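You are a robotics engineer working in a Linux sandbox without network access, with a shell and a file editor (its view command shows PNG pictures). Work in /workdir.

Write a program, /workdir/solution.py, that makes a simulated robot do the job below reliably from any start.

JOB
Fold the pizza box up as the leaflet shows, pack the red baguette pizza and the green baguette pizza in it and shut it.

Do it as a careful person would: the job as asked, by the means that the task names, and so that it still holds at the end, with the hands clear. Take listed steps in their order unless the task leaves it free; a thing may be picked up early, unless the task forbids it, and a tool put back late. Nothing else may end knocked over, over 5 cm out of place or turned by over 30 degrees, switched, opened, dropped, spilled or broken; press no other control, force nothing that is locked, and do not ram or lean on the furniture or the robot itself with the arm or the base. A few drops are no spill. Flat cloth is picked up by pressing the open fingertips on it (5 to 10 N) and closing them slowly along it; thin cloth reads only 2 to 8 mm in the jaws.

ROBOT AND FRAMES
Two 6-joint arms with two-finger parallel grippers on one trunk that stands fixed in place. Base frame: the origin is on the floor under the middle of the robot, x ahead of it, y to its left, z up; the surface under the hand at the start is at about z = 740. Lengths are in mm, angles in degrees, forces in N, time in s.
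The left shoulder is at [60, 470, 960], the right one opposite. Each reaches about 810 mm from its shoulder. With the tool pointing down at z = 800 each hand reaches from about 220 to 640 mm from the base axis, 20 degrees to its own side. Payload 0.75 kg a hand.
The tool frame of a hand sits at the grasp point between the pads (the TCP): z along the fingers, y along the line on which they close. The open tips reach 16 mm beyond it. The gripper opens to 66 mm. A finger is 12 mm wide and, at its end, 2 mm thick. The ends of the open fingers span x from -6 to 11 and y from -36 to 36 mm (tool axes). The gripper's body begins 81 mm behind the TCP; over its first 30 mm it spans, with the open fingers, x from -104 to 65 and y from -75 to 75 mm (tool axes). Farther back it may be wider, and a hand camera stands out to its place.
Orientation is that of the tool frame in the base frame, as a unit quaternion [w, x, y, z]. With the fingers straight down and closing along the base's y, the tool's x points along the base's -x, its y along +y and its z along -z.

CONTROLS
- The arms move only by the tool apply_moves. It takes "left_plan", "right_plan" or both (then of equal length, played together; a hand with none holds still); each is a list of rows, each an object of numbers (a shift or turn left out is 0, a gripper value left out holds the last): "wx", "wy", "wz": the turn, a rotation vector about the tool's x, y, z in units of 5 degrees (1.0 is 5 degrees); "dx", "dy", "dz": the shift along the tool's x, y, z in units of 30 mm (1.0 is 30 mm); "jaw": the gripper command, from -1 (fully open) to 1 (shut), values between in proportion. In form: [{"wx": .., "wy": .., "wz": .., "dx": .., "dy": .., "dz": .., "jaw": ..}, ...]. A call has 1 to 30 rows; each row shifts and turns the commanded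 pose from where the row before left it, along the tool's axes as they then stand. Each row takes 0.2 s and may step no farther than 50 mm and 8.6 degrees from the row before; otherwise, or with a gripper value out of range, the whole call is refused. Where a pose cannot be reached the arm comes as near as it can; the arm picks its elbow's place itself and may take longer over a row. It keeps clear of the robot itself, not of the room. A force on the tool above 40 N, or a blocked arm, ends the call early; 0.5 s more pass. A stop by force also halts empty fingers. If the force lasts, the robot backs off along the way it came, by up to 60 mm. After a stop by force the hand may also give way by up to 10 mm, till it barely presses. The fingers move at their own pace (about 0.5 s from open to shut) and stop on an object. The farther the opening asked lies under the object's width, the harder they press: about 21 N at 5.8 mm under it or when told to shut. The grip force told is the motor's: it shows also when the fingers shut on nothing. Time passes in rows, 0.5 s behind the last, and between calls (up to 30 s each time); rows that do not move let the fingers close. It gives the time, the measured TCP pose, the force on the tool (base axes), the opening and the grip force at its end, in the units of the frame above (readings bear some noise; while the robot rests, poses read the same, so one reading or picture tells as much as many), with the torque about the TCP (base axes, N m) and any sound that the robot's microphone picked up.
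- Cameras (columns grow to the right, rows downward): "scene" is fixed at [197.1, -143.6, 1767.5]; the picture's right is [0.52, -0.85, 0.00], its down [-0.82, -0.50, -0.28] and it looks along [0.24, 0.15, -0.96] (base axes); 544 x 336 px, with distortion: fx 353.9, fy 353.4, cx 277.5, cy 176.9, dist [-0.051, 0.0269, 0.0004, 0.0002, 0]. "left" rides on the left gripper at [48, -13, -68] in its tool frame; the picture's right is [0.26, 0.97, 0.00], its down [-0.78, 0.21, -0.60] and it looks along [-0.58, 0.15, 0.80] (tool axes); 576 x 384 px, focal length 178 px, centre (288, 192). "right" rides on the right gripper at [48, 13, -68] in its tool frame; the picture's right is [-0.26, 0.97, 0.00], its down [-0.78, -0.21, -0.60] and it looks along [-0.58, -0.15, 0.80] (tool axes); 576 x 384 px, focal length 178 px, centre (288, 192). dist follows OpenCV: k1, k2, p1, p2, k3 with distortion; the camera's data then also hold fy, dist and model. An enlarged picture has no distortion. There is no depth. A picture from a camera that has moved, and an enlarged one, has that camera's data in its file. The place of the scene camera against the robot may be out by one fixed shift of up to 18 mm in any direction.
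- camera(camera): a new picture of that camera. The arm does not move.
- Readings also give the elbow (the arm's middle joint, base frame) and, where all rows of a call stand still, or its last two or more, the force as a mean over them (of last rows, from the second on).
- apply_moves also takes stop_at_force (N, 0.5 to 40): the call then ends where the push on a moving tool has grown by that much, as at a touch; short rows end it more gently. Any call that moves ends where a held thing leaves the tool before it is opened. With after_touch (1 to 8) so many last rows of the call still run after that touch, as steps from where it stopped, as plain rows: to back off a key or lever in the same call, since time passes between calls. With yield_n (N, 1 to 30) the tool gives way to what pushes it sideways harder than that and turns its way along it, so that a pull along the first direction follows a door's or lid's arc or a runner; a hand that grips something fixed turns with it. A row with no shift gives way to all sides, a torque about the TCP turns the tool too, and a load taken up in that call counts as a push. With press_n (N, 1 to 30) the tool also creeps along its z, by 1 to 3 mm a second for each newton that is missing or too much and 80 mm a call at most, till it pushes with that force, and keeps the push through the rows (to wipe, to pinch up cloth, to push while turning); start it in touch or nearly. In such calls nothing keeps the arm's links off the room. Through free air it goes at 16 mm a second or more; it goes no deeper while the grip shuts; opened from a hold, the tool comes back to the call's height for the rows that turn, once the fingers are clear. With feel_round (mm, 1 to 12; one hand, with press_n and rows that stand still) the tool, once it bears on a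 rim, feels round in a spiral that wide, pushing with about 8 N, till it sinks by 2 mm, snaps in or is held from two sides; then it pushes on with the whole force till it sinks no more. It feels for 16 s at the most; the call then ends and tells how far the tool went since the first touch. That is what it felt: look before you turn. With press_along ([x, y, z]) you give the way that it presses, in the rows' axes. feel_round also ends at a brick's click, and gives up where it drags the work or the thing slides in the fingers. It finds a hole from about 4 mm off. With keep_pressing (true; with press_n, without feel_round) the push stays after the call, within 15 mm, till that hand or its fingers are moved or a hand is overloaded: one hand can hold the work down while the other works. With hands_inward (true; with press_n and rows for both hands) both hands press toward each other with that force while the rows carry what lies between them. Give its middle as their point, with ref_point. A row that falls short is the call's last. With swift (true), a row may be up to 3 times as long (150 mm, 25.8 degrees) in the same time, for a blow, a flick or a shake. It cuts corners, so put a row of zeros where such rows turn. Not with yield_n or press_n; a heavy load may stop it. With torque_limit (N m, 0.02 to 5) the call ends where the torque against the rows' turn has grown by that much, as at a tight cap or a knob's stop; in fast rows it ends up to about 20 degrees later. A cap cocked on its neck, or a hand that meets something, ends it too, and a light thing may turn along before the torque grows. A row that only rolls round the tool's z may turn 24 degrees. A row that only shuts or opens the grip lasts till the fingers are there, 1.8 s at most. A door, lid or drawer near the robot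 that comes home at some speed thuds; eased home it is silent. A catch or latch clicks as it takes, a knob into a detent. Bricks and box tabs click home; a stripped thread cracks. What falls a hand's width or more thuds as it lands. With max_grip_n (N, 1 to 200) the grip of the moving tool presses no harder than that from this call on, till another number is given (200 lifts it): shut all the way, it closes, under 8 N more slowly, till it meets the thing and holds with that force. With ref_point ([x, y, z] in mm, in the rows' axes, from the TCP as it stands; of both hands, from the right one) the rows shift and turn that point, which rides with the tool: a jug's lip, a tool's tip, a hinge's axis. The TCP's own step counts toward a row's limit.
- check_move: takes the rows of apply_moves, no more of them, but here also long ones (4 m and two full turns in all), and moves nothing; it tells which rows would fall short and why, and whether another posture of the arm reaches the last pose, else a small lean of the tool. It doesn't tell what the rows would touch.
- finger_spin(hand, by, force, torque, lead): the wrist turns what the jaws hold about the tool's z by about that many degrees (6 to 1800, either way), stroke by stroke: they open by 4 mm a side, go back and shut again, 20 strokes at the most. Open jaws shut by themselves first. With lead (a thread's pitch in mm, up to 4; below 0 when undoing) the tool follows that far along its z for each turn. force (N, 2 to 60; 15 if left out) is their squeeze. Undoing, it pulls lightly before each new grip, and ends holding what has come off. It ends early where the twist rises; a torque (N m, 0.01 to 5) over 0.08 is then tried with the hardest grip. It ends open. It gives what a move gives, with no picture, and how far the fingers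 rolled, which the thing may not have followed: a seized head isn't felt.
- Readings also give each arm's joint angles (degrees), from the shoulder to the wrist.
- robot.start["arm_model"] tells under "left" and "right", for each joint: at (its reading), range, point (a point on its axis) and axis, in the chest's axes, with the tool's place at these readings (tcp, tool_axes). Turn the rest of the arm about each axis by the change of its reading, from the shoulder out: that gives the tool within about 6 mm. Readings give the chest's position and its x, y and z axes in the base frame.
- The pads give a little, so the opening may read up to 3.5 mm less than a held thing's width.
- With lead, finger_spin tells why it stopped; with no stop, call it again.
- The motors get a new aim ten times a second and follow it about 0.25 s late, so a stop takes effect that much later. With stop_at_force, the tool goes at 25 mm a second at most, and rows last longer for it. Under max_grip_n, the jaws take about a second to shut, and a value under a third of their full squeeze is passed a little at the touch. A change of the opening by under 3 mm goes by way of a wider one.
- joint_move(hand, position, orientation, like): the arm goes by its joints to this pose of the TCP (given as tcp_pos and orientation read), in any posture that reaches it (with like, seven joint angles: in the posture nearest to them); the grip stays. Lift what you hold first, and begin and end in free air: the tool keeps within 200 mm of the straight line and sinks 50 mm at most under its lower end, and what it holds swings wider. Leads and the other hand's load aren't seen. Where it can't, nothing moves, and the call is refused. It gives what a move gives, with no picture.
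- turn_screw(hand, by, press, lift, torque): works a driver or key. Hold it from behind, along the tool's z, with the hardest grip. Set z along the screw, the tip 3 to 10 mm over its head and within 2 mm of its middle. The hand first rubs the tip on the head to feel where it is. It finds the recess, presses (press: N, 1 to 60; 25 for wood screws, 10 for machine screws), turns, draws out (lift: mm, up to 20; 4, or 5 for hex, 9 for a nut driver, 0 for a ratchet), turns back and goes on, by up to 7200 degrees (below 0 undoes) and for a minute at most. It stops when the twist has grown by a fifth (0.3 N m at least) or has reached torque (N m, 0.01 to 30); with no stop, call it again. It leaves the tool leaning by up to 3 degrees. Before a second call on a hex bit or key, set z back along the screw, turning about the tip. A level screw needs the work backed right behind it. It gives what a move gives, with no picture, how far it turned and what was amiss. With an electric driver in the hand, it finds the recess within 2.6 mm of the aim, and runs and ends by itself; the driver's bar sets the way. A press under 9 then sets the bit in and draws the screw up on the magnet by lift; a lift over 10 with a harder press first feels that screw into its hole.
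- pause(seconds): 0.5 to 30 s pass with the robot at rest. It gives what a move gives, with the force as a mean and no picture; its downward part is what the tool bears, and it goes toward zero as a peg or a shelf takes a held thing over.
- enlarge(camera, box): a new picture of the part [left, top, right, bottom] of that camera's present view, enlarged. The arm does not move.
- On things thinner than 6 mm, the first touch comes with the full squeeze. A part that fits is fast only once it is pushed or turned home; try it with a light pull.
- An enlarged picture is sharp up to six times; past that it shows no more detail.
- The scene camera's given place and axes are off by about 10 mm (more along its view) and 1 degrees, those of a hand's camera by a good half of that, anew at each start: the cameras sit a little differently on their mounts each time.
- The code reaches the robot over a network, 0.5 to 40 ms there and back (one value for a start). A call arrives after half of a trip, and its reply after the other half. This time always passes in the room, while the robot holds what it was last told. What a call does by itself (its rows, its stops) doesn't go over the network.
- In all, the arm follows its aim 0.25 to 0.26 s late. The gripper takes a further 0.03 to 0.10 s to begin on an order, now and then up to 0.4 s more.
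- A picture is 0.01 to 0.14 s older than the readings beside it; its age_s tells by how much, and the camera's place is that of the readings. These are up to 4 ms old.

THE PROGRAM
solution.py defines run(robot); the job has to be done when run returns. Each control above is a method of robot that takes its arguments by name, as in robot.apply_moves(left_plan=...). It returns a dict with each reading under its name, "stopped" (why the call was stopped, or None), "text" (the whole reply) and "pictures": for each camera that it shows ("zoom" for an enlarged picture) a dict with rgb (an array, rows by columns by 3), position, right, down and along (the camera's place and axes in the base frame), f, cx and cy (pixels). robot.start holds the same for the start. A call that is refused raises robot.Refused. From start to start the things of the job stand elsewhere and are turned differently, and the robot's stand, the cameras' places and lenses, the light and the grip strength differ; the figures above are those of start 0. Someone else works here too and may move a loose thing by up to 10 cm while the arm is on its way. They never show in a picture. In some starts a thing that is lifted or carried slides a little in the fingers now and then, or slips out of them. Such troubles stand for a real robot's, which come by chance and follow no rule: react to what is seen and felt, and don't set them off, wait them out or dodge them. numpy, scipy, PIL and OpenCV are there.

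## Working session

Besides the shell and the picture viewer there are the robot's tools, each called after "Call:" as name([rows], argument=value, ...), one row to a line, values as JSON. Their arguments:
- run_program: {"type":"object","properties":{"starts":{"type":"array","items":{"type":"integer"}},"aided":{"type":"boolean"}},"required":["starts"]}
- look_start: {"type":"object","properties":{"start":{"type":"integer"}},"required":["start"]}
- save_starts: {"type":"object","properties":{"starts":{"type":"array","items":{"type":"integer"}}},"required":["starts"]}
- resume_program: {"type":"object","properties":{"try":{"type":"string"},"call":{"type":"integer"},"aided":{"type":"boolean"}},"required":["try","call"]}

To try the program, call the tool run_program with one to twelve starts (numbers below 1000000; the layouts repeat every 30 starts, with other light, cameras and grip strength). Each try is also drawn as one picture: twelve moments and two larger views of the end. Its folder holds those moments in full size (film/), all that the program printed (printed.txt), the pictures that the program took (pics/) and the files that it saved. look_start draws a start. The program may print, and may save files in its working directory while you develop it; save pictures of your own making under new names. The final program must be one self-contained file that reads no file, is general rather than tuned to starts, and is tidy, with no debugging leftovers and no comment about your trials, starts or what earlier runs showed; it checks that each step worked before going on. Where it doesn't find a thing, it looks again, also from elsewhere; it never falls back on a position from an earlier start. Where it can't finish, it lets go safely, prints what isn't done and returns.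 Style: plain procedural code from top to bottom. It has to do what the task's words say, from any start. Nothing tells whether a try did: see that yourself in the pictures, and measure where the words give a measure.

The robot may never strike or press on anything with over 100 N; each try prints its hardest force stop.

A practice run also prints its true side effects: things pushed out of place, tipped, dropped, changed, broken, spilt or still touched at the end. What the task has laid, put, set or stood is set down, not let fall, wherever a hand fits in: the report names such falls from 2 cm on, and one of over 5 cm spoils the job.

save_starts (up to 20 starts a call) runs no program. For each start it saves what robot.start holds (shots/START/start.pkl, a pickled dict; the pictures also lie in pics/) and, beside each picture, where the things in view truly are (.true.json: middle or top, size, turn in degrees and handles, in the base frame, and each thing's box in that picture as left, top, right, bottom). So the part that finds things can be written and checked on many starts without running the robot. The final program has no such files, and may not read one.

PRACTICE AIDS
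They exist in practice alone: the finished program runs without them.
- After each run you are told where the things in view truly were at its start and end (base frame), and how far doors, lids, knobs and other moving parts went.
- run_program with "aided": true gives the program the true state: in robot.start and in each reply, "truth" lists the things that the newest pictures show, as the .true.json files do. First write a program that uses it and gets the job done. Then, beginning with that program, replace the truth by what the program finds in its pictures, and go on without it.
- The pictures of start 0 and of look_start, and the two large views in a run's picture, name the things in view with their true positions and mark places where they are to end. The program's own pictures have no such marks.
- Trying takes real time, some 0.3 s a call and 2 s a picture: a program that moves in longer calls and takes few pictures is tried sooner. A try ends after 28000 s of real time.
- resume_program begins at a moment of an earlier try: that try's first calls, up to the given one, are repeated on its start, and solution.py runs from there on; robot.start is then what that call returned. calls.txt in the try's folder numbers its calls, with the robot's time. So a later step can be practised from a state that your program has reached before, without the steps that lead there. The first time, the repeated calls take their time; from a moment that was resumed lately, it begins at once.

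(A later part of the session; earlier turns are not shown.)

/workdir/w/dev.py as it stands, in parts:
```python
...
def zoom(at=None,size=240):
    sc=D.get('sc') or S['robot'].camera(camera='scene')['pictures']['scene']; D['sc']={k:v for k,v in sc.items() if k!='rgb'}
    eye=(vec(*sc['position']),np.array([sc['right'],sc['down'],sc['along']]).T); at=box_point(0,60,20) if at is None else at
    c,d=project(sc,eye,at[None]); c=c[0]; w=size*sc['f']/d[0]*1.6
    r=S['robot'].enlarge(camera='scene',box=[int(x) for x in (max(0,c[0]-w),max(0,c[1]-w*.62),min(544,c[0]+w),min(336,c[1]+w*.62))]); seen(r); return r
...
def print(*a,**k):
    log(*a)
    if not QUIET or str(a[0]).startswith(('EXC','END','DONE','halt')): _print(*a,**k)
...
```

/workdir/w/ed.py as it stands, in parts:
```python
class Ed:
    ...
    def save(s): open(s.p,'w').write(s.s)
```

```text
truly, at the start (base frame, mm): pizza box middle [354.0, 122.0, 741.0], turned -10.0 degrees; red baguette pizza middle [568.0, -178.0, 761.0], turned -81.0 degrees; pizza box inside top [354.0, 123.0, 743.0], turned -10.0 degrees; green baguette pizza middle [561.0, -110.0, 761.0], turned -86.0 degrees; pizza box left side middle [237.0, 142.0, 741.0], turned to 0.0 degrees (shut 90.0, open 0.0); pizza box back wall middle [374.0, 243.0, 741.0], turned to -0.0 degrees (shut 90.0, open 0.0); pizza box front wall middle [333.0, 0.0, 741.0], turned to -0.0 degrees (shut 90.0, open 0.0); pizza box right side middle [470.0, 102.0, 741.0], turned to 0.0 degrees (shut 90.0, open 0.0); pizza box left back ear middle [258.0, 262.0, 741.0], turned to 0.0 degrees (shut 90.0, open 0.0); pizza box left front ear middle [216.0, 21.0, 741.0], turned to -0.0 degrees (shut 90.0, open 0.0); pizza box wall top middle [328.0, -29.0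, 741.0], turned to -0.0 degrees (shut 90.0, open 0.0); pizza box inner wall middle [323.0, -58.0, 741.0], turned to -0.0 degrees (shut 90.0, open 0.0); pizza box right back ear middle [491.0, 222.0, 741.0], turned to 0.0 degrees (shut 90.0, open 0.0); pizza box right front ear middle [449.0, -19.0, 741.0], turned to -0.0 degrees (shut 90.0, open 0.0); red napkin middle [336.0, -402.0, 757.0], its own corners [[353.0, -472.0, 741.0], [434.0, -377.0, 764.0], [373.0, -279.0, 741.0], [257.0, -412.0, 741.0]], 34% lying open; pizza box lid middle [394.0, 359.0, 741.0], turned to 0.0 degrees (shut 90.0, open 0.0)
truly, at the end (base frame, mm): pizza box middle [382.0, 85.0, 741.0], turned 1.0 degrees; red baguette pizza middle [348.0, 80.0, 752.0], turned 1.0 degrees; pizza box inside top [382.0, 87.0, 743.0], turned 1.0 degrees; green baguette pizza middle [410.0, 82.0, 752.0], turned 0.0 degrees; red napkin middle [336.0, -402.0, 757.0], its own corners [[353.0, -472.0, 741.0], [434.0, -377.0, 764.0], [373.0, -279.0, 741.0], [257.0, -412.0, 741.0]], 34% lying open; brown pot lid middle [391.0, 652.0, 747.0], turned 90.0 degrees; brown pot lid middle [391.0, 740.0, 747.0], turned 90.0 degrees; blue pot lid middle [486.0, 652.0, 747.0], turned 90.0 degrees; yellow dish cloth middle [564.0, -403.0, 754.0], its own corners [[664.0, -404.0, 751.0], [613.0, -365.0, 741.0], [461.0, -377.0, 741.0], [583.0, -517.0, 742.0]], 37% lying open; red pot lid middle [486.0, 740.0, 747.0], turned 90.0 degrees; pizza box back wall middle [380.0, 183.0, 768.0], turned to 87.7 degrees (shut 90.0, open 0.0); timer knob middle [576.0, 730.0, 749.0], turned -20.0 degrees
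truly, parts that move: pizza box left side turns from 90 (shut) to 0 (open) degrees: 0 at the start, 0 to 148.1 on the way, 89.6 at the end; pizza box back wall turns from 90 (shut) to 0 (open) degrees: -0 at the start, -1.2 to 90.5 on the way, 87.7 at the end; pizza box front wall turns from 90 (shut) to 0 (open) degrees: -0 at the start, -0.2 to 90.6 on the way, 89.5 at the end; pizza box right side turns from 90 (shut) to 0 (open) degrees: 0 at the start, 0 to 151 on the way, 89.6 at the end; pizza box left back ear turns from 90 (shut) to 0 (open) degrees: 0 at the start, -27.8 to 160 on the way, 89.5 at the end; pizza box left front ear turns from 90 (shut) to 0 (open) degrees: -0 at the start, -27.8 to 148.5 on the way, 89.6 at the end; pizza box wall top turns from 90 (shut) to 0 (open) degrees: -0 at the start, -0.5 to 97.2 on the way, 88.5 at the end; pizza box inner wall turns from 90 (shut) to 0 (open) degrees: -0 at the start, -0.1 to 109.6 on the way, 90.7 at the end
bend: the fingers did not shut on the near wing
The box is folded, packed and shut.

start 93: the program ran to its end; ended at 1723 s after 914 calls; force stops 2, the hardest at 40 N; side effects: none; picture: runs/096_start93/film.png
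truly, at the start (base frame, mm): pizza box middle [385.0, 139.0, 741.0], turned 23.0 degrees; red baguette pizza middle [452.0, -131.0, 761.0], turned 92.0 degrees; pizza box inside top [385.0, 140.0, 743.0], turned 23.0 degrees; green baguette pizza middle [450.0, -199.0, 761.0], turned 87.0 degrees; pizza box back wall middle [336.0, 252.0, 741.0], turned to -0.0 degrees (shut 90.0, open 0.0); pizza box right side middle [494.0, 186.0, 741.0], turned to 0.0 degrees (shut 90.0, open 0.0); pizza box right back ear middle [445.0, 298.0, 741.0], turned to 0.0 degrees (shut 90.0, open 0.0); pizza box left side middle [277.0, 92.0, 741.0], turned to 0.0 degrees (shut 90.0, open 0.0); pizza box left back ear middle [228.0, 204.0, 741.0], turned to 0.0 degrees (shut 90.0, open 0.0); pizza box front wall middle [434.0, 26.0, 741.0], turned to -0.0 degrees (shut 90.0, open 0.0); pizza box lid middle [290.0, 360.0, 741.0], turned to 0.0 degrees (shut 90.0, open 0.0); serving board middle [451.0, -165.0, 746.0], turned 89.0 degrees; pizza box left front ear middle [326.0, -21.0, 741.0], turned to -0.0 degrees (shut 90.0, open 0.0); pizza box right front ear middle [542.0, 73.0, 741.0], turned to -0.0 degrees (shut 90.0, open 0.0); pizza box wall top middle [446.0, -2.0, 741.0], turned to -0.0 degrees (shut 90.0, open 0.0); pizza box right lid wing middle [387.0, 406.0, 741.0], turned to 0.0 degrees (shut 90.0, open 0.0)
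truly, at the end (base frame, mm): pizza box middle [408.0, 85.0, 741.0], turned 0.0 degrees; red napkin middle [336.0, -402.0, 757.0], its own corners [[353.0, -472.0, 741.0], [434.0, -377.0, 764.0], [373.0, -279.0, 741.0], [257.0, -412.0, 741.0]], 34% lying open; brown pot lid middle [391.0, 652.0, 747.0], turned 90.0 degrees; brown pot lid middle [391.0, 740.0, 747.0], turned 90.0 degrees; blue pot lid middle [486.0, 652.0, 747.0], turned 90.0 degrees; yellow dish cloth middle [564.0, -403.0, 754.0], its own corners [[664.0, -404.0, 751.0], [613.0, -365.0, 741.0], [461.0, -377.0, 741.0], [583.0, -517.0, 742.0]], 37% lying open; red pot lid middle [486.0, 740.0, 747.0], turned 90.0 degrees; serving board middle [450.0, -171.0, 746.0], turned 92.0 degrees; pizza box left back ear middle [346.0, 178.0, 768.0], turned to 90.4 degrees (shut 90.0, open 0.0); timer knob middle [576.0, 730.0, 749.0], turned -20.0 degrees; pizza box back wall middle [408.0, 183.0, 768.0], turned to 87.8 degrees (shut 90.0, open 0.0)
truly, parts that move: pizza box back wall turns from 90 (shut) to 0 (open) degrees: -0 at the start, -0.8 to 90.6 on the way, 87.8 at the end; pizza box right side turns from 90 (shut) to 0 (open) degrees: 0 at the start, 0 to 152.7 on the way, 89.7 at the end; pizza box right back ear turns from 90 (shut) to 0 (open) degrees: 0 at the start, -43.7 to 161.6 on the way, 90.4 at the end; pizza box left side turns from 90 (shut) to 0 (open) degrees: 0 at the start, 0 to 157.5 on the way, 90.1 at the end; pizza box left back ear turns from 90 (shut) to 0 (open) degrees: 0 at the start, -62.5 to 167.5 on the way, 90.4 at the end; pizza box front wall turns from 90 (shut) to 0 (open) degrees: -0 at the start, -0.6 to 90.6 on the way, 89.5 at the end; pizza box lid turns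 from 90 (shut) to 0 (open) degrees: 0 at the start, -1.1 to 94.1 on the way, 94.1 at the end; pizza box left front ear turns from 90 (shut) to 0 (open) degrees: -0 at the start, -62.1 to 156.9 on the way, 89.6 at the end
raise front: the arm stopped: stopped in row 3 (right hand): the force on the tool passed its limit at 40 N (the readings are from after the stop); the commanded pose is now the measured one
lift lid: the arm stopped: stopped in row 2 (right hand): the force on the tool passed its limit at 40 N (the readings are from after the stop); the commanded pose is now the measured one
The box is folded, packed and shut.

start 95: the program ran to its end; ended at 1661 s after 901 calls; force stops 1, the hardest at 40 N; side effects: none; picture: runs/096_start95/film.png
truly, at the start (base frame, mm): pizza box middle [336.0, -21.0, 741.0], turned -2.0 degrees; red baguette pizza middle [342.0, -296.0, 761.0], turned 105.0 degrees; pizza box inside top [336.0, -19.0, 743.0], turned -2.0 degrees; green baguette pizza middle [356.0, -362.0, 761.0], turned 100.0 degrees; serving board middle [349.0, -329.0, 746.0], turned 102.0 degrees; pizza box left side middle [218.0, -17.0, 741.0], turned to 0.0 degrees (shut 90.0, open 0.0); pizza box back wall middle [341.0, 102.0, 741.0], turned to -0.0 degrees (shut 90.0, open 0.0); pizza box left back ear middle [223.0, 106.0, 741.0], turned to 0.0 degrees (shut 90.0, open 0.0); red napkin middle [336.0, -552.0, 757.0], its own corners [[353.0, -622.0, 741.0], [434.0, -527.0, 764.0], [373.0, -429.0, 741.0], [257.0, -562.0, 741.0]], 34% lying open; pizza box inner wall middle [329.0, -203.0, 741.0], turned to -0.0 degrees (shut 90.0, open 0.0); pizza box right side middle [454.0, -26.0, 741.0], turned to 0.0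 degrees (shut 90.0, open 0.0); pizza box front wall middle [332.0, -144.0, 741.0], turned to -0.0 degrees (shut 90.0, open 0.0); pizza box right back ear middle [459.0, 97.0, 741.0], turned to 0.0 degrees (shut 90.0, open 0.0); yellow dish cloth middle [564.0, -553.0, 754.0], its own corners [[664.0, -554.0, 751.0], [613.0, -515.0, 741.0], [461.0, -527.0, 741.0], [583.0, -667.0, 742.0]], 37% lying open; pizza box left front ear middle [214.0, -139.0, 741.0], turned to -0.0 degrees (shut 90.0, open 0.0); pizza box lid middle [345.0, 220.0, 741.0], turned to 0.0 degrees (shut 90.0, open 0.0)
truly, at the end (base frame, mm): pizza box middle [428.0, 77.0, 741.0], turned -11.0 degrees; pizza box inside top [428.0, 79.0, 743.0], turned -11.0 degrees; brown pot lid middle [391.0, 502.0, 747.0], turned 90.0 degrees; brown pot lid middle [391.0, 590.0, 747.0], turned 90.0 degrees; blue pot lid middle [486.0, 502.0, 747.0], turned 90.0 degrees; red pot lid middle [486.0, 590.0, 747.0], turned 90.0 degrees; serving board middle [349.0, -329.0, 746.0], turned 102.0 degrees; red napkin middle [336.0, -552.0, 757.0], its own corners [[353.0, -622.0, 741.0], [434.0, -527.0, 764.0], [373.0, -429.0, 741.0], [257.0, -562.0, 741.0]], 34% lying open; timer knob middle [576.0, 580.0, 749.0], turned -20.0 degrees; yellow dish cloth middle [564.0, -553.0, 754.0], its own corners [[664.0, -554.0, 751.0], [613.0, -515.0, 741.0], [461.0, -527.0, 741.0], [583.0, -667.0, 742.0]], 37% lying open; yoghurt maker middle [379.0, 780.0, 761.0], turned -90.0 degrees; clear hood middle [611.0, 780.0, 790.0], turned 90.0 degrees; pizza box back wall middle [446.0, 173.0, 768.0], turned to 87.8 degrees (shut 90.0, open 0.0); pizza box wall top middle [410.0, -15.0, 794.0], turned to 90.8 degrees (shut 90.0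, open 0.0); pizza box right front ear middle [471.0, -26.0, 768.0], turned to 89.6 degrees (shut 90.0, open 0.0); pizza box front wall middle [409.0, -18.0, 768.0], turned to 89.5 degrees (shut 90.0, open 0.0)
truly, parts that move: pizza box left side turns from 90 (shut) to 0 (open) degrees: 0 at the start, 0 to 153.6 on the way, 90.1 at the end; pizza box back wall turns from 90 (shut) to 0 (open) degrees: -0 at the start, -1.1 to 90.5 on the way, 87.8 at the end; pizza box left back ear turns from 90 (shut) to 0 (open) degrees: 0 at the start, -48.6 to 152.5 on the way, 89.5 at the end; pizza box inner wall turns from 90 (shut) to 0 (open) degrees: -0 at the start, -0.1 to 108.7 on the way, 88.4 at the end; pizza box right side turns from 90 (shut) to 0 (open) degrees: 0 at the start, 0 to 152.8 on the way, 89.6 at the end; pizza box front wall turns from 90 (shut) to 0 (open) degrees: -0 at the start, -0.6 to 90.5 on the way, 89.5 at the end; pizza box right back ear turns from 90 (shut) to 0 (open) degrees: 0 at the start, -43.8 to 162 on the way, 89.6 at the end; pizza box left front ear turns from 90 (shut) to 0 (open) degrees: -0 at the start, -48.3 to 152.6 on the way, 89.6 at the end
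lift: the arm stopped: stopped in row 3 (left hand): the force on the tool passed its limit at 40 N (the readings are from after the stop); the commanded pose is now the measured one
pack: the arm stopped: stopped in row 10 (right hand): the held thing left the tool; the commanded pose is now the measured one
The box is folded, packed and shut.

start 96: the program ran to its end; ended at 1909 s after 962 calls; force stops 0; side effects: none; picture: runs/096_start96/film.png
truly, at the start (base frame, mm): pizza box middle [484.0, 218.0, 741.0], turned -5.0 degrees; red baguette pizza middle [408.0, -108.0, 761.0], turned 5.0 degrees; pizza box inside top [484.0, 220.0, 743.0], turned -5.0 degrees; green baguette pizza middle [340.0, -110.0, 761.0], turned 0.0 degrees; serving board middle [374.0, -109.0, 746.0], turned 2.0 degrees; pizza box left side middle [366.0, 228.0, 741.0], turned to 0.0 degrees (shut 90.0, open 0.0); pizza box left front ear middle [356.0, 106.0, 741.0], turned to -0.0 degrees (shut 90.0, open 0.0); pizza box front wall middle [473.0, 95.0, 741.0], turned to -0.0 degrees (shut 90.0, open 0.0); pizza box inner wall middle [468.0, 36.0, 741.0], turned to -0.0 degrees (shut 90.0, open 0.0); pizza box left back ear middle [377.0, 350.0, 741.0], turned to 0.0 degrees (shut 90.0, open 0.0); pizza box wall top middle [471.0, 65.0, 741.0], turned to -0.0 degrees (shut 90.0, open 0.0); pizza box back wall middle [495.0, 341.0, 741.0], turned to -0.0 degrees (shut 90.0, open 0.0); pizza box right side middle [602.0, 208.0, 741.0], turned to 0.0 degrees (shut 90.0, open 0.0); red napkin middle [386.0, -352.0, 757.0], its own corners [[403.0, -422.0, 741.0], [484.0, -327.0, 764.0], [423.0, -228.0, 741.0], [308.0, -362.0, 741.0]], 34% lying open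; pizza box right front ear middle [591.0, 86.0, 741.0], turned to -0.0 degrees (shut 90.0, open 0.0); pizza box right back ear middle [612.0, 330.0, 741.0], turned to 0.0 degrees (shut 90.0, open 0.0)
truly, at the end (base frame, mm): pizza box middle [426.0, 82.0, 741.0], turned -11.0 degrees; red baguette pizza middle [396.0, 95.0, 752.0], turned -12.0 degrees; pizza box inside top [426.0, 83.0, 743.0], turned -11.0 degrees; green baguette pizza middle [456.0, 82.0, 752.0], turned -12.0 degrees; red napkin middle [386.0, -352.0, 757.0], its own corners [[403.0, -422.0, 741.0], [484.0, -327.0, 764.0], [423.0, -228.0, 741.0], [308.0, -362.0, 741.0]], 34% lying open; brown pot lid middle [441.0, 790.0, 747.0], turned 90.0 degrees; blue pot lid middle [536.0, 702.0, 747.0], turned 90.0 degrees; serving board middle [372.0, -121.0, 746.0], turned -1.0 degrees; red pot lid middle [536.0, 790.0, 747.0], turned 90.0 degrees; yellow dish cloth middle [615.0, -353.0, 754.0], its own corners [[714.0, -354.0, 751.0], [663.0, -315.0, 741.0], [511.0, -327.0, 741.0], [634.0, -466.0, 742.0]], 37% lying open
truly, parts that move: pizza box left side turns from 90 (shut) to 0 (open) degrees: 0 at the start, 0 to 149.7 on the way, 89.6 at the end; pizza box left front ear turns from 90 (shut) to 0 (open) degrees: -0 at the start, -32.6 to 148.9 on the way, 89.6 at the end; pizza box front wall turns from 90 (shut) to 0 (open) degrees: -0 at the start, -0.4 to 90.5 on the way, 89.5 at the end; pizza box inner wall turns from 90 (shut) to 0 (open) degrees: -0 at the start, -0.1 to 109.3 on the way, 90.2 at the end; pizza box left back ear turns from 90 (shut) to 0 (open) degrees: 0 at the start, -33.1 to 158.8 on the way, 89.5 at the end; pizza box wall top turns from 90 (shut) to 0 (open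) degrees: -0 at the start, -0.3 to 97 on the way, 89 at the end; pizza box back wall turns from 90 (shut) to 0 (open) degrees: -0 at the start, -0.5 to 90.5 on the way, 87.7 at the end; pizza box right side turns from 90 (shut) to 0 (open) degrees: 0 at the start, 0 to 154.7 on the way, 89.7 at the end
The box is folded, packed and shut.

start 105: the program ran to its end; ended at 1680 s after 873 calls; force stops 1, the hardest at 40 N; side effects: none; picture: runs/096_start105/film.png
truly, at the start (base frame, mm): pizza box middle [362.0, 83.0, 741.0], turned 6.0 degrees; red baguette pizza middle [530.0, -154.0, 761.0], turned 122.0 degrees; pizza box inside top [361.0, 85.0, 743.0], turned 6.0 degrees; green baguette pizza middle [563.0, -214.0, 761.0], turned 117.0 degrees; pizza box inner wall middle [380.0, -99.0, 741.0], turned to -0.0 degrees (shut 90.0, open 0.0); pizza box back wall middle [349.0, 206.0, 741.0], turned to -0.0 degrees (shut 90.0, open 0.0); pizza box wall top middle [377.0, -69.0, 741.0], turned to -0.0 degrees (shut 90.0, open 0.0); pizza box left side middle [244.0, 71.0, 741.0], turned to 0.0 degrees (shut 90.0, open 0.0); pizza box front wall middle [374.0, -40.0, 741.0], turned to -0.0 degrees (shut 90.0, open 0.0); pizza box left front ear middle [256.0, -51.0, 741.0], turned to -0.0 degrees (shut 90.0, open 0.0); pizza box left back ear middle [232.0, 193.0, 741.0], turned to 0.0 degrees (shut 90.0, open 0.0); pizza box right side middle [479.0, 95.0, 741.0], turned to 0.0 degrees (shut 90.0, open 0.0); pizza box right back ear middle [467.0, 217.0, 741.0], turned to 0.0 degrees (shut 90.0, open 0.0); pizza box right front ear middle [491.0, -27.0, 741.0], turned to -0.0 degrees (shut 90.0, open 0.0); pizza box lid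 middle [337.0, 323.0, 741.0], turned to 0.0 degrees (shut 90.0, open 0.0); pizza box left lid wing middle [230.0, 316.0, 741.0], turned to 0.0 degrees (shut 90.0, open 0.0)
truly, at the end (base frame, mm): pizza box middle [383.0, 82.0, 741.0], turned 0.0 degrees; red baguette pizza middle [354.0, 84.0, 752.0], turned -179.0 degrees; pizza box inside top [383.0, 84.0, 743.0], turned 0.0 degrees; green baguette pizza middle [414.0, 86.0, 752.0], turned -179.0 degrees; red napkin middle [336.0, -452.0, 757.0], its own corners [[353.0, -522.0, 741.0], [434.0, -427.0, 764.0], [373.0, -328.0, 741.0], [258.0, -462.0, 741.0]], 34% lying open; brown pot lid middle [391.0, 602.0, 747.0], turned 90.0 degrees; brown pot lid middle [391.0, 690.0, 747.0], turned 90.0 degrees; blue pot lid middle [486.0, 602.0, 747.0], turned 90.0 degrees; red pot lid middle [486.0, 690.0, 747.0], turned 90.0 degrees; yellow dish cloth middle [565.0, -453.0, 754.0], its own corners [[664.0, -454.0, 751.0], [613.0, -415.0, 741.0], [461.0, -427.0, 741.0], [584.0, -566.0, 742.0]], 37% lying open; timer knob middle [576.0, 680.0, 749.0], turned -20.0 degrees; pizza box left back ear middle [320.0, 175.0, 768.0], turned to 89.5 degrees (shut 90.0, open 0.0); serving board middle [547.0, -184.0, 746.0], turned 119.0 degrees; pizza box back wall middle [382.0, 180.0, 768.0], turned to 87.7 degrees (shut 90.0, open 0.0)
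truly, parts that move: pizza box inner wall turns from 90 (shut) to 0 (open) degrees: -0 at the start, -0.1 to 109.5 on the way, 90.3 at the end; pizza box back wall turns from 90 (shut) to 0 (open) degrees: -0 at the start, -0.6 to 90.5 on the way, 87.7 at the end; pizza box wall top turns from 90 (shut) to 0 (open) degrees: -0 at the start, -0.4 to 97.6 on the way, 88.9 at the end; pizza box left side turns from 90 (shut) to 0 (open) degrees: 0 at the start, 0 to 151 on the way, 89.6 at the end; pizza box front wall turns from 90 (shut) to 0 (open) degrees: -0 at the start, -0.2 to 90.5 on the way, 89.5 at the end; pizza box left front ear turns from 90 (shut) to 0 (open) degrees: -0 at the start, -38.3 to 149.9 on the way, 89.6 at the end; pizza box left back ear turns from 90 (shut) to 0 (open) degrees: 0 at the start, -38.7 to 154.8 on the way, 89.5 at the end; pizza box right side turns from 90 (shut) to 0 (open) degrees: 0 at the start, 0 to 151.2 on the way, 89.6 at the end
lift: the far side slipped from the fingers
overfold: the far wing lies askew in the fingers
lift: the arm stopped: stopped in row 4 (left hand): the force on the tool passed its limit at 40 N (the readings are from after the stop); the commanded pose is now the measured one
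The box is folded, packed and shut.

start 111: the program ran to its end; ended at 1796 s after 923 calls; force stops 0; side effects: none; picture: runs/096_start111/film.png
truly, at the start (base frame, mm): pizza box middle [494.0, 181.0, 741.0], turned -18.0 degrees; red baguette pizza middle [501.0, -133.0, 761.0], turned 103.0 degrees; pizza box inside top [494.0, 183.0, 743.0], turned -18.0 degrees; green baguette pizza middle [513.0, -200.0, 761.0], turned 98.0 degrees; pizza box left side middle [381.0, 219.0, 741.0], turned to 0.0 degrees (shut 90.0, open 0.0); serving board middle [507.0, -166.0, 746.0], turned 100.0 degrees; pizza box left back ear middle [420.0, 335.0, 741.0], turned to 0.0 degrees (shut 90.0, open 0.0); pizza box inner wall middle [436.0, 8.0, 741.0], turned to -0.0 degrees (shut 90.0, open 0.0); pizza box back wall middle [533.0, 298.0, 741.0], turned to -0.0 degrees (shut 90.0, open 0.0); pizza box left front ear middle [343.0, 102.0, 741.0], turned to -0.0 degrees (shut 90.0, open 0.0); pizza box wall top middle [445.0, 36.0, 741.0], turned to -0.0 degrees (shut 90.0, open 0.0); pizza box front wall middle [455.0, 64.0, 741.0], turned to -0.0 degrees (shut 90.0, open 0.0); pizza box left lid wing middle [469.0, 448.0, 741.0], turned to 0.0 degrees (shut 90.0, open 0.0); red napkin middle [336.0, -402.0, 757.0], its own corners [[353.0, -472.0, 741.0], [434.0, -377.0, 764.0], [373.0, -279.0, 741.0], [257.0, -412.0, 741.0]], 34% lying open; pizza box right side middle [606.0, 144.0, 741.0], turned to 0.0 degrees (shut 90.0, open 0.0); pizza box right front ear middle [567.0, 28.0, 741.0], turned to -0.0 degrees (shut 90.0, open 0.0)
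truly, at the end (base frame, mm): pizza box middle [406.0, 86.0, 741.0], turned 10.0 degrees; pizza box inside top [405.0, 87.0, 743.0], turned 10.0 degrees; red napkin middle [336.0, -402.0, 757.0], its own corners [[353.0, -472.0, 741.0], [434.0, -377.0, 764.0], [373.0, -279.0, 741.0], [257.0, -412.0, 741.0]], 34% lying open; brown pot lid middle [391.0, 652.0, 747.0], turned 90.0 degrees; brown pot lid middle [391.0, 740.0, 747.0], turned 90.0 degrees; blue pot lid middle [486.0, 652.0, 747.0], turned 90.0 degrees; red pot lid middle [486.0, 740.0, 747.0], turned 90.0 degrees; yellow dish cloth middle [564.0, -403.0, 754.0], its own corners [[664.0, -404.0, 751.0], [613.0, -365.0, 741.0], [461.0, -377.0, 741.0], [583.0, -517.0, 742.0]], 37% lying open; yoghurt maker middle [379.0, 930.0, 761.0], turned -90.0 degrees; timer knob middle [576.0, 730.0, 749.0], turned -20.0 degrees; serving board middle [507.0, -166.0, 746.0], turned 100.0 degrees
truly, parts that move: pizza box left side turns from 90 (shut) to 0 (open) degrees: 0 at the start, 0 to 149 on the way, 89.6 at the end; pizza box left back ear turns from 90 (shut) to 0 (open) degrees: 0 at the start, -30.9 to 152.1 on the way, 89.5 at the end; pizza box inner wall turns from 90 (shut) to 0 (open) degrees: -0 at the start, -0.1 to 109.8 on the way, 90.1 at the end; pizza box back wall turns from 90 (shut) to 0 (open) degrees: -0 at the start, -1 to 90.5 on the way, 88.3 at the end; pizza box left front ear turns from 90 (shut) to 0 (open) degrees: -0 at the start, -30.4 to 150.3 on the way, 89.6 at the end; pizza box wall top turns from 90 (shut) to 0 (open) degrees: -0 at the start, -0.4 to 97 on the way, 89.1 at the end; pizza box front wall turns from 90 (shut) to 0 (open) degrees: -0 at the start, -0.2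 to 90.5 on the way, 89.5 at the end; pizza box left lid wing turns from 90 (shut) to 0 (open) degrees: 0 at the start, 0 to 160.6 on the way, 89 at the end
lift: the near side slipped from the fingers
overfold: the left hand is caught
lift: the far wing slipped from the fingers
The box is folded, packed and shut.
```

```bash
cd /workdir; ls runs/096_start95; ls runs/096_start95/film; python3 - <<'E'
from PIL import Image
import glob
starts=[83,86,87,88,89,91,92,93,95,96,105,111]
print(Image.open('runs/096_start95/film.png').size)
# last zoom (shut box) and last zoom with the box open
W=Image.new('RGB',(4*490,3*400))
for i,s in enumerate(starts):
    f=sorted(glob.glob(f'runs/096_start{s}/pics/*zoom.png'),key=lambda p:int(p.split('/')[-1].split('_')[0]))
    im=Image.open(f[-1]).convert('RGB'); im.thumbnail((490,400)); W.paste(im,(i%4*490,i//4*400))
W.save('/tmp/ends.png')
W=Image.new('RGB',(4*490,3*400))
for i,s in enumerate(starts):
    f=sorted(glob.glob(f'runs/096_start{s}/pics/*zoom.png'),key=lambda p:int(p.split('/')[-1].split('_')[0]))
    im=Image.open(f[-2]).convert('RGB'); im.thumbnail((490,400)); W.paste(im,(i%4*490,i//4*400))
W.save('/tmp/opens.png')
E
```

```text
calls.txt
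film
film.png
pics
printed.txt
solution.py
00_0s.png
01_88s.png
02_132s.png
03_268s.png
04_526s.png
05_727s.png
06_988s.png
07_1218s.png
08_1462s.png
09_1551s.png
10_1585s.png
11_1661s.png
(1280, 1000)
```

View /tmp/ends.png

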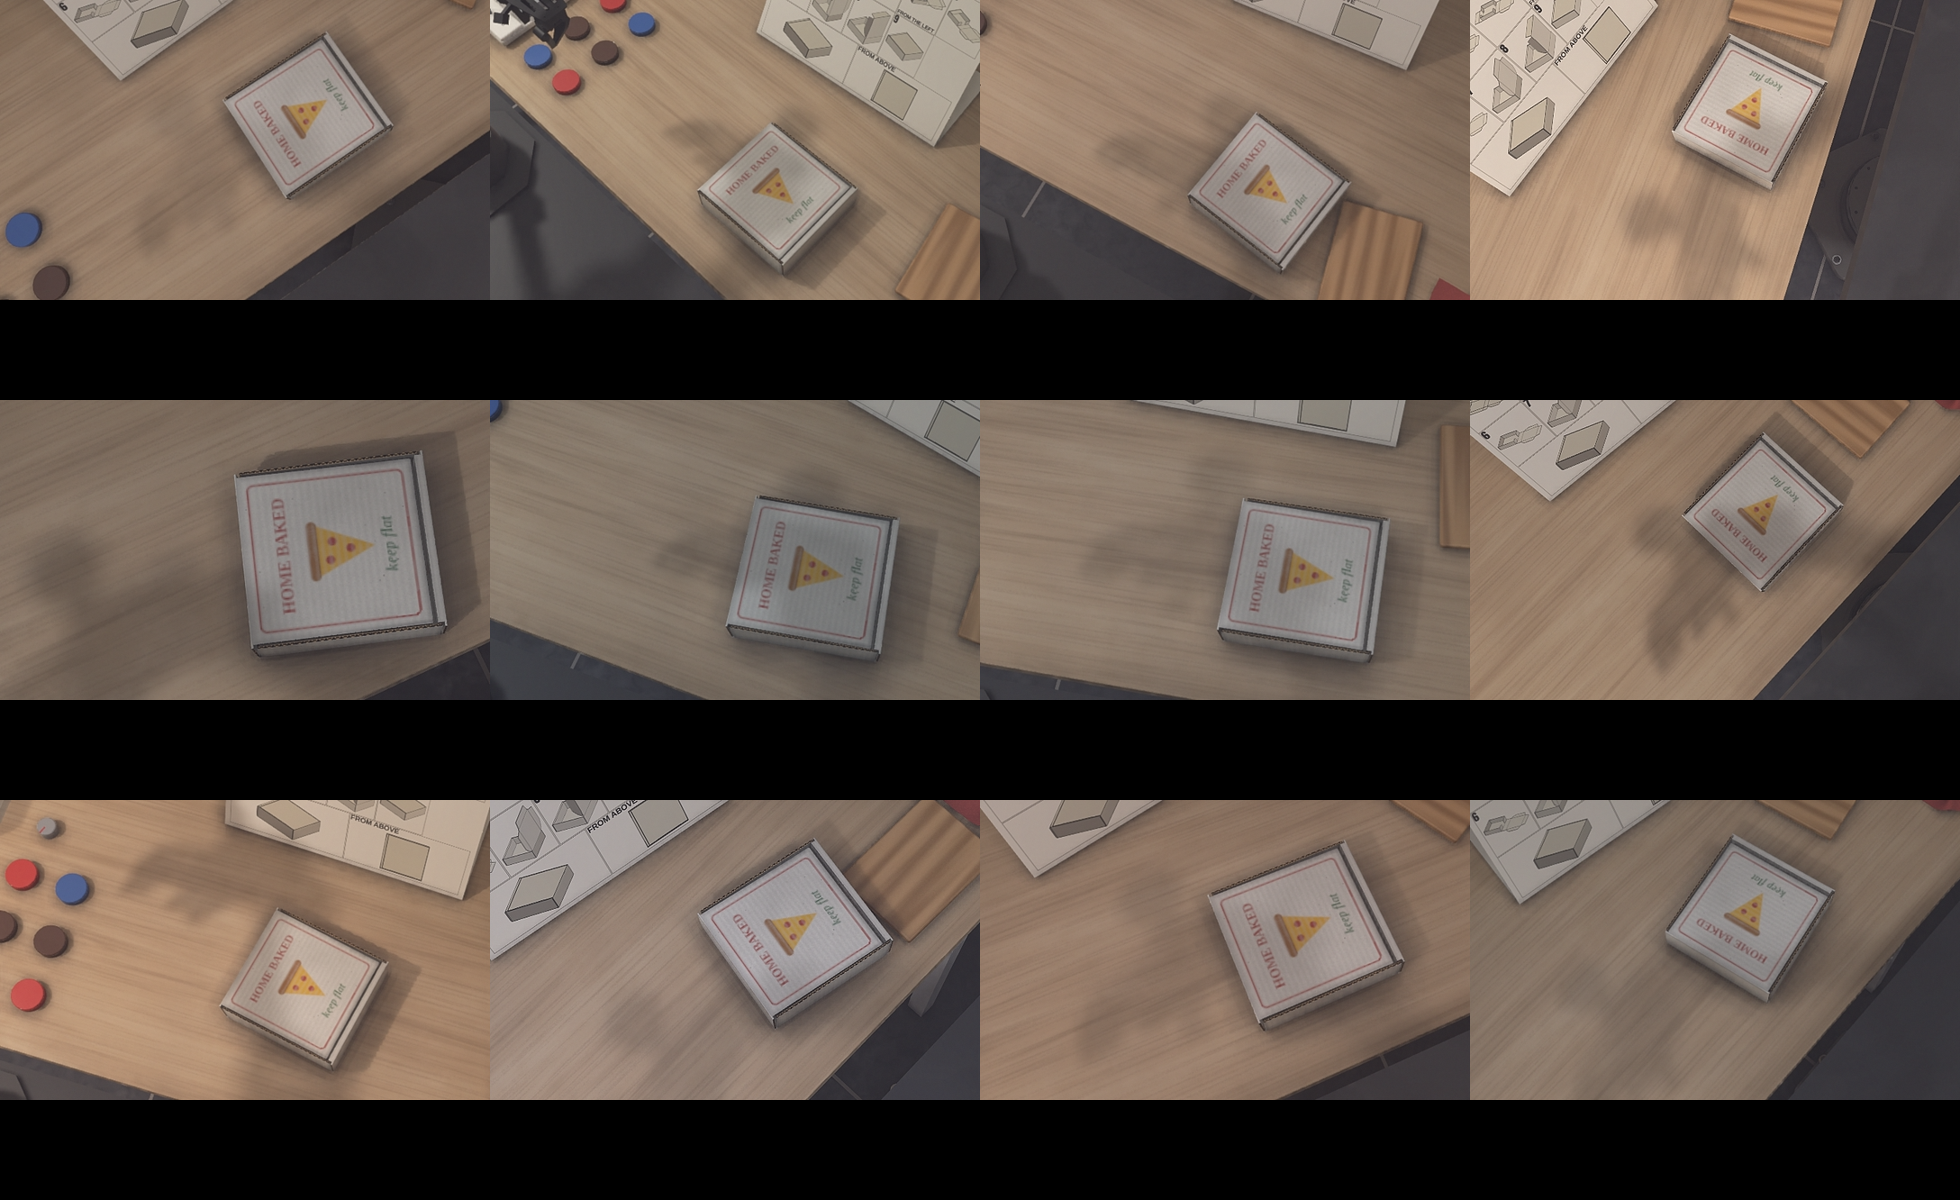

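View /tmp/opens.png

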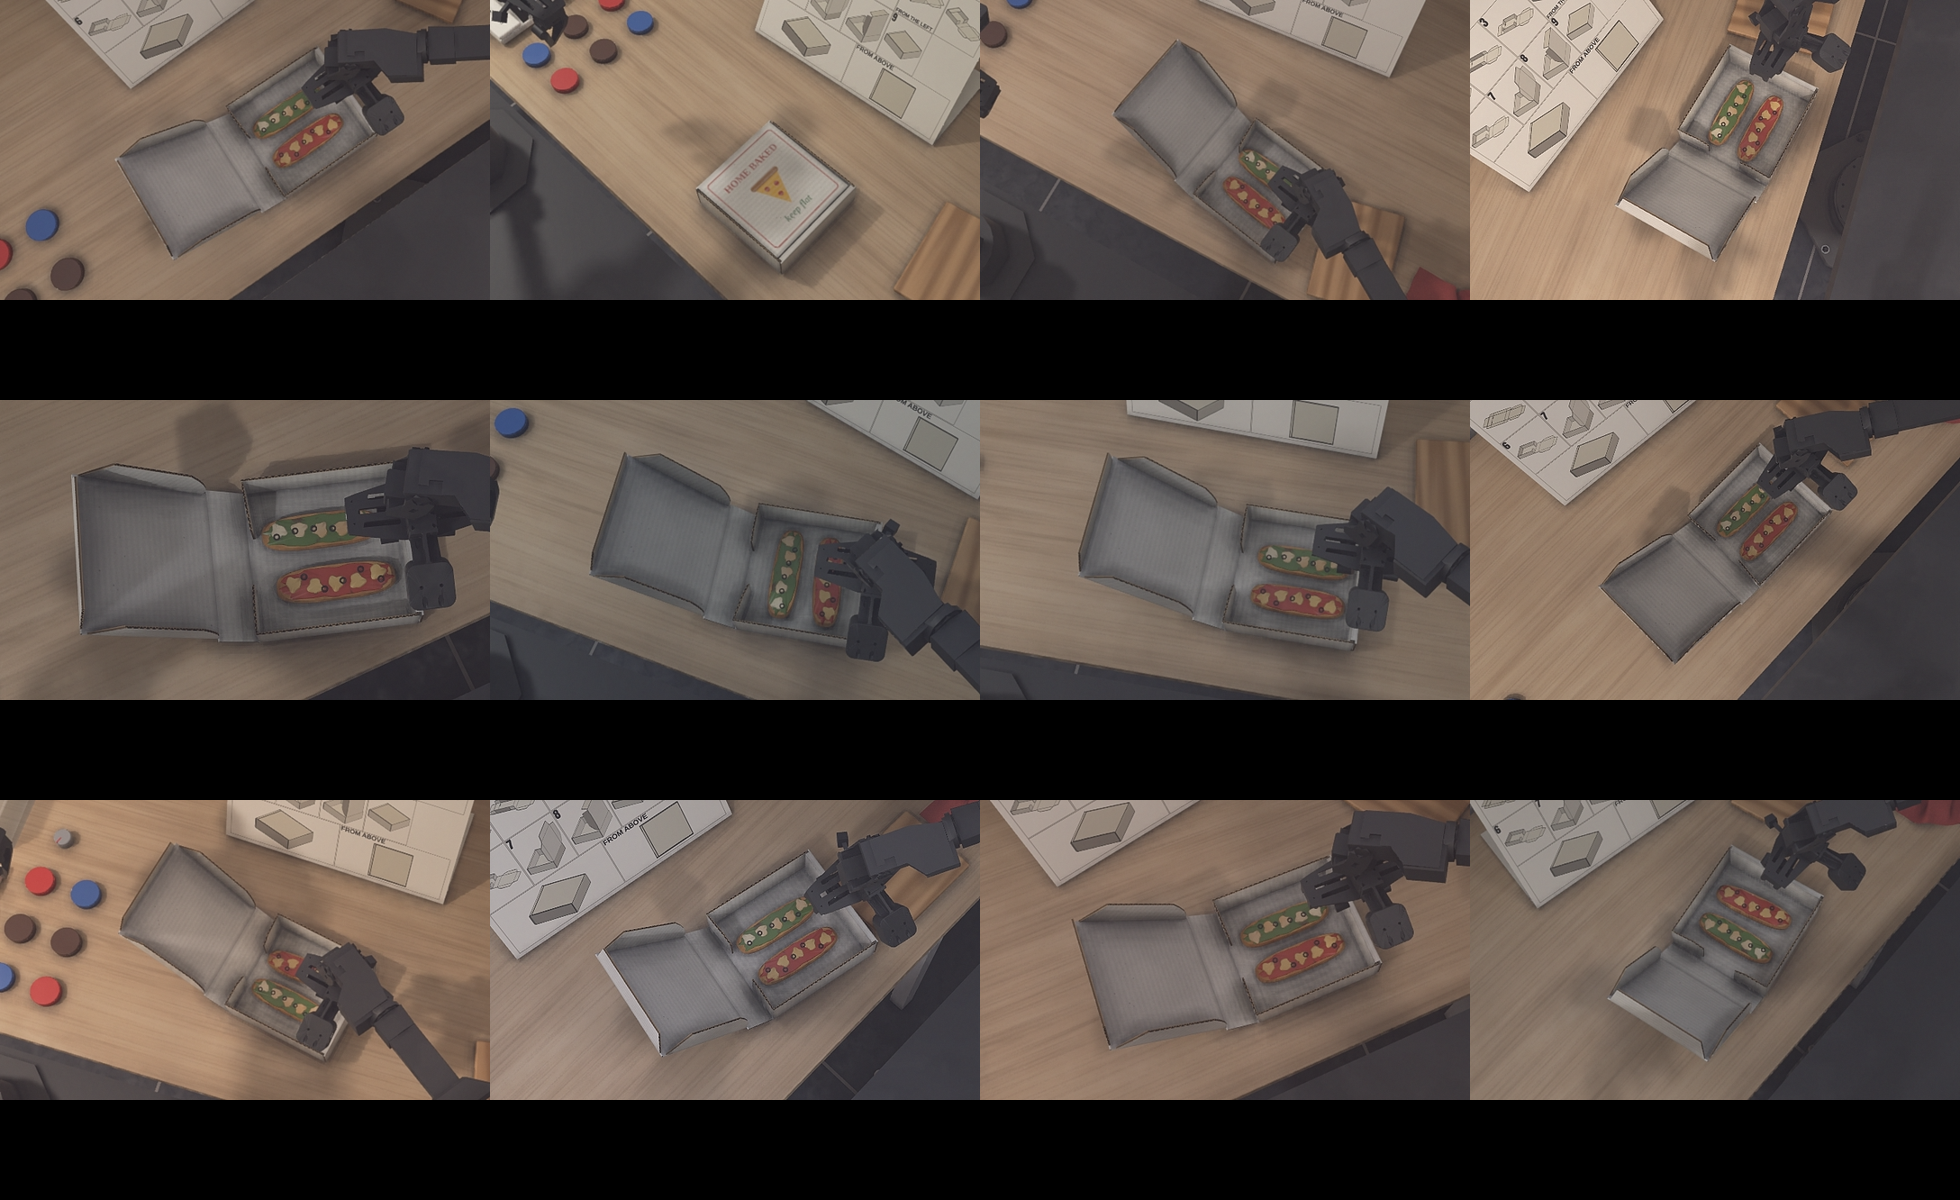

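View /workdir/runs/096_start95/film.png

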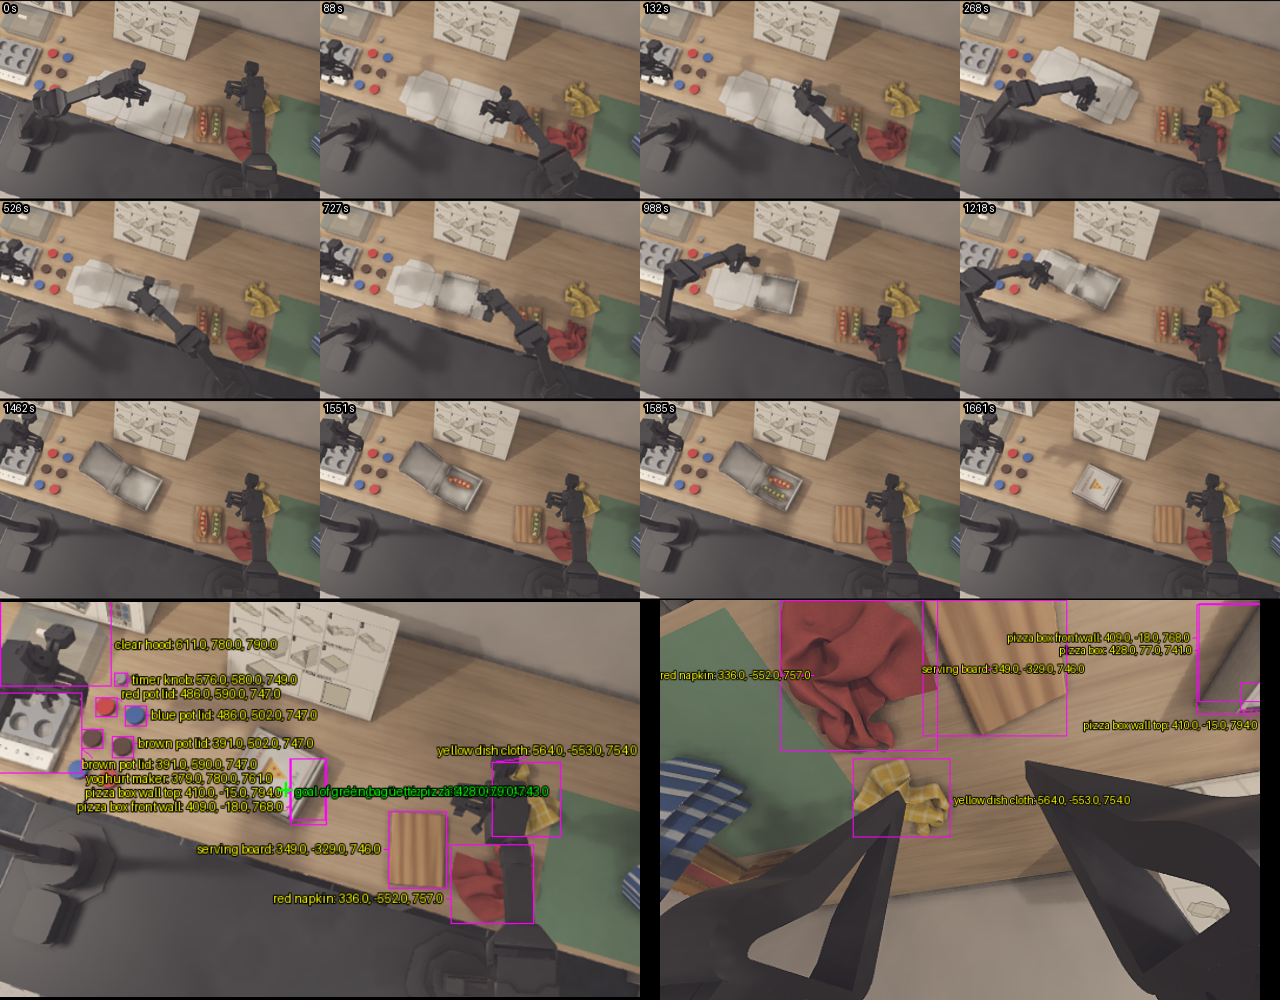

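```bash
cd /workdir; python3 - <<'E'
from PIL import Image, ImageDraw
import glob
key=lambda p:int(p.split('/')[-1].split('_')[0])
f86=sorted(glob.glob('runs/096_start86/pics/*zoom.png'),key=key)[-5:-2]
f95=sorted(glob.glob('runs/096_start95/pics/*.png'),key=key)[-40:-6]
f95=[f for f in f95 if 'scene' not in f][:17]
W=Image.new('RGB',(5*390,4*250))
for i,f in enumerate(f86+f95):
    im=Image.open(f).convert('RGB'); im.thumbnail((390,250)); ImageDraw.Draw(im).text((4,4),f[9:],fill=(255,255,0)); W.paste(im,(i%5*390,i//5*250))
W.save('/tmp/p.png')
E
sed -n '800,850p' runs/096_start95/calls.txt | tr '\n' ';' | cut -c1-1800; cmp solution.py runs/096_start95/solution.py && echo same
```

```text
800 1490.0 s apply_moves;801 1492.5 s apply_moves;802 1493.2 s joint_move;803 1493.9 s joint_move;804 1494.8 s apply_moves;805 1495.9 s apply_moves;806 1497.2 s apply_moves;807 1498.1 s apply_moves;808 1500.9 s apply_moves;809 1500.9 s enlarge;810 1501.9 s camera;811 1503.1 s enlarge;812 1503.7 s camera;813 1504.9 s enlarge;814 1506.0 s camera;815 1520.7 s apply_moves;816 1521.8 s apply_moves;817 1521.8 s camera;818 1522.9 s apply_moves;819 1522.9 s camera;820 1524.4 s apply_moves;821 1525.3 s apply_moves;822 1526.4 s apply_moves;823 1530.5 s apply_moves;824 1532.2 s apply_moves;825 1536.7 s apply_moves;826 1536.7 s enlarge;827 1538.2 s apply_moves;828 1539.6 s apply_moves;829 1541.2 s apply_moves;830 1542.3 s apply_moves;831 1543.6 s apply_moves;832 1548.7 s apply_moves;833 1548.7 s enlarge;834 1549.3 s camera;835 1550.8 s enlarge;836 1551.1 s camera;837 1552.2 s enlarge;838 1552.8 s camera;839 1558.2 s apply_moves;840 1559.3 s apply_moves;841 1559.4 s camera;842 1560.5 s apply_moves;843 1560.5 s camera;844 1561.8 s apply_moves;845 1562.7 s apply_moves;846 1563.8 s apply_moves;847 1567.3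 s apply_moves;848 1569.0 s apply_moves;849 1573.8 s apply_moves;850 1573.8 s enlarge;
same
```

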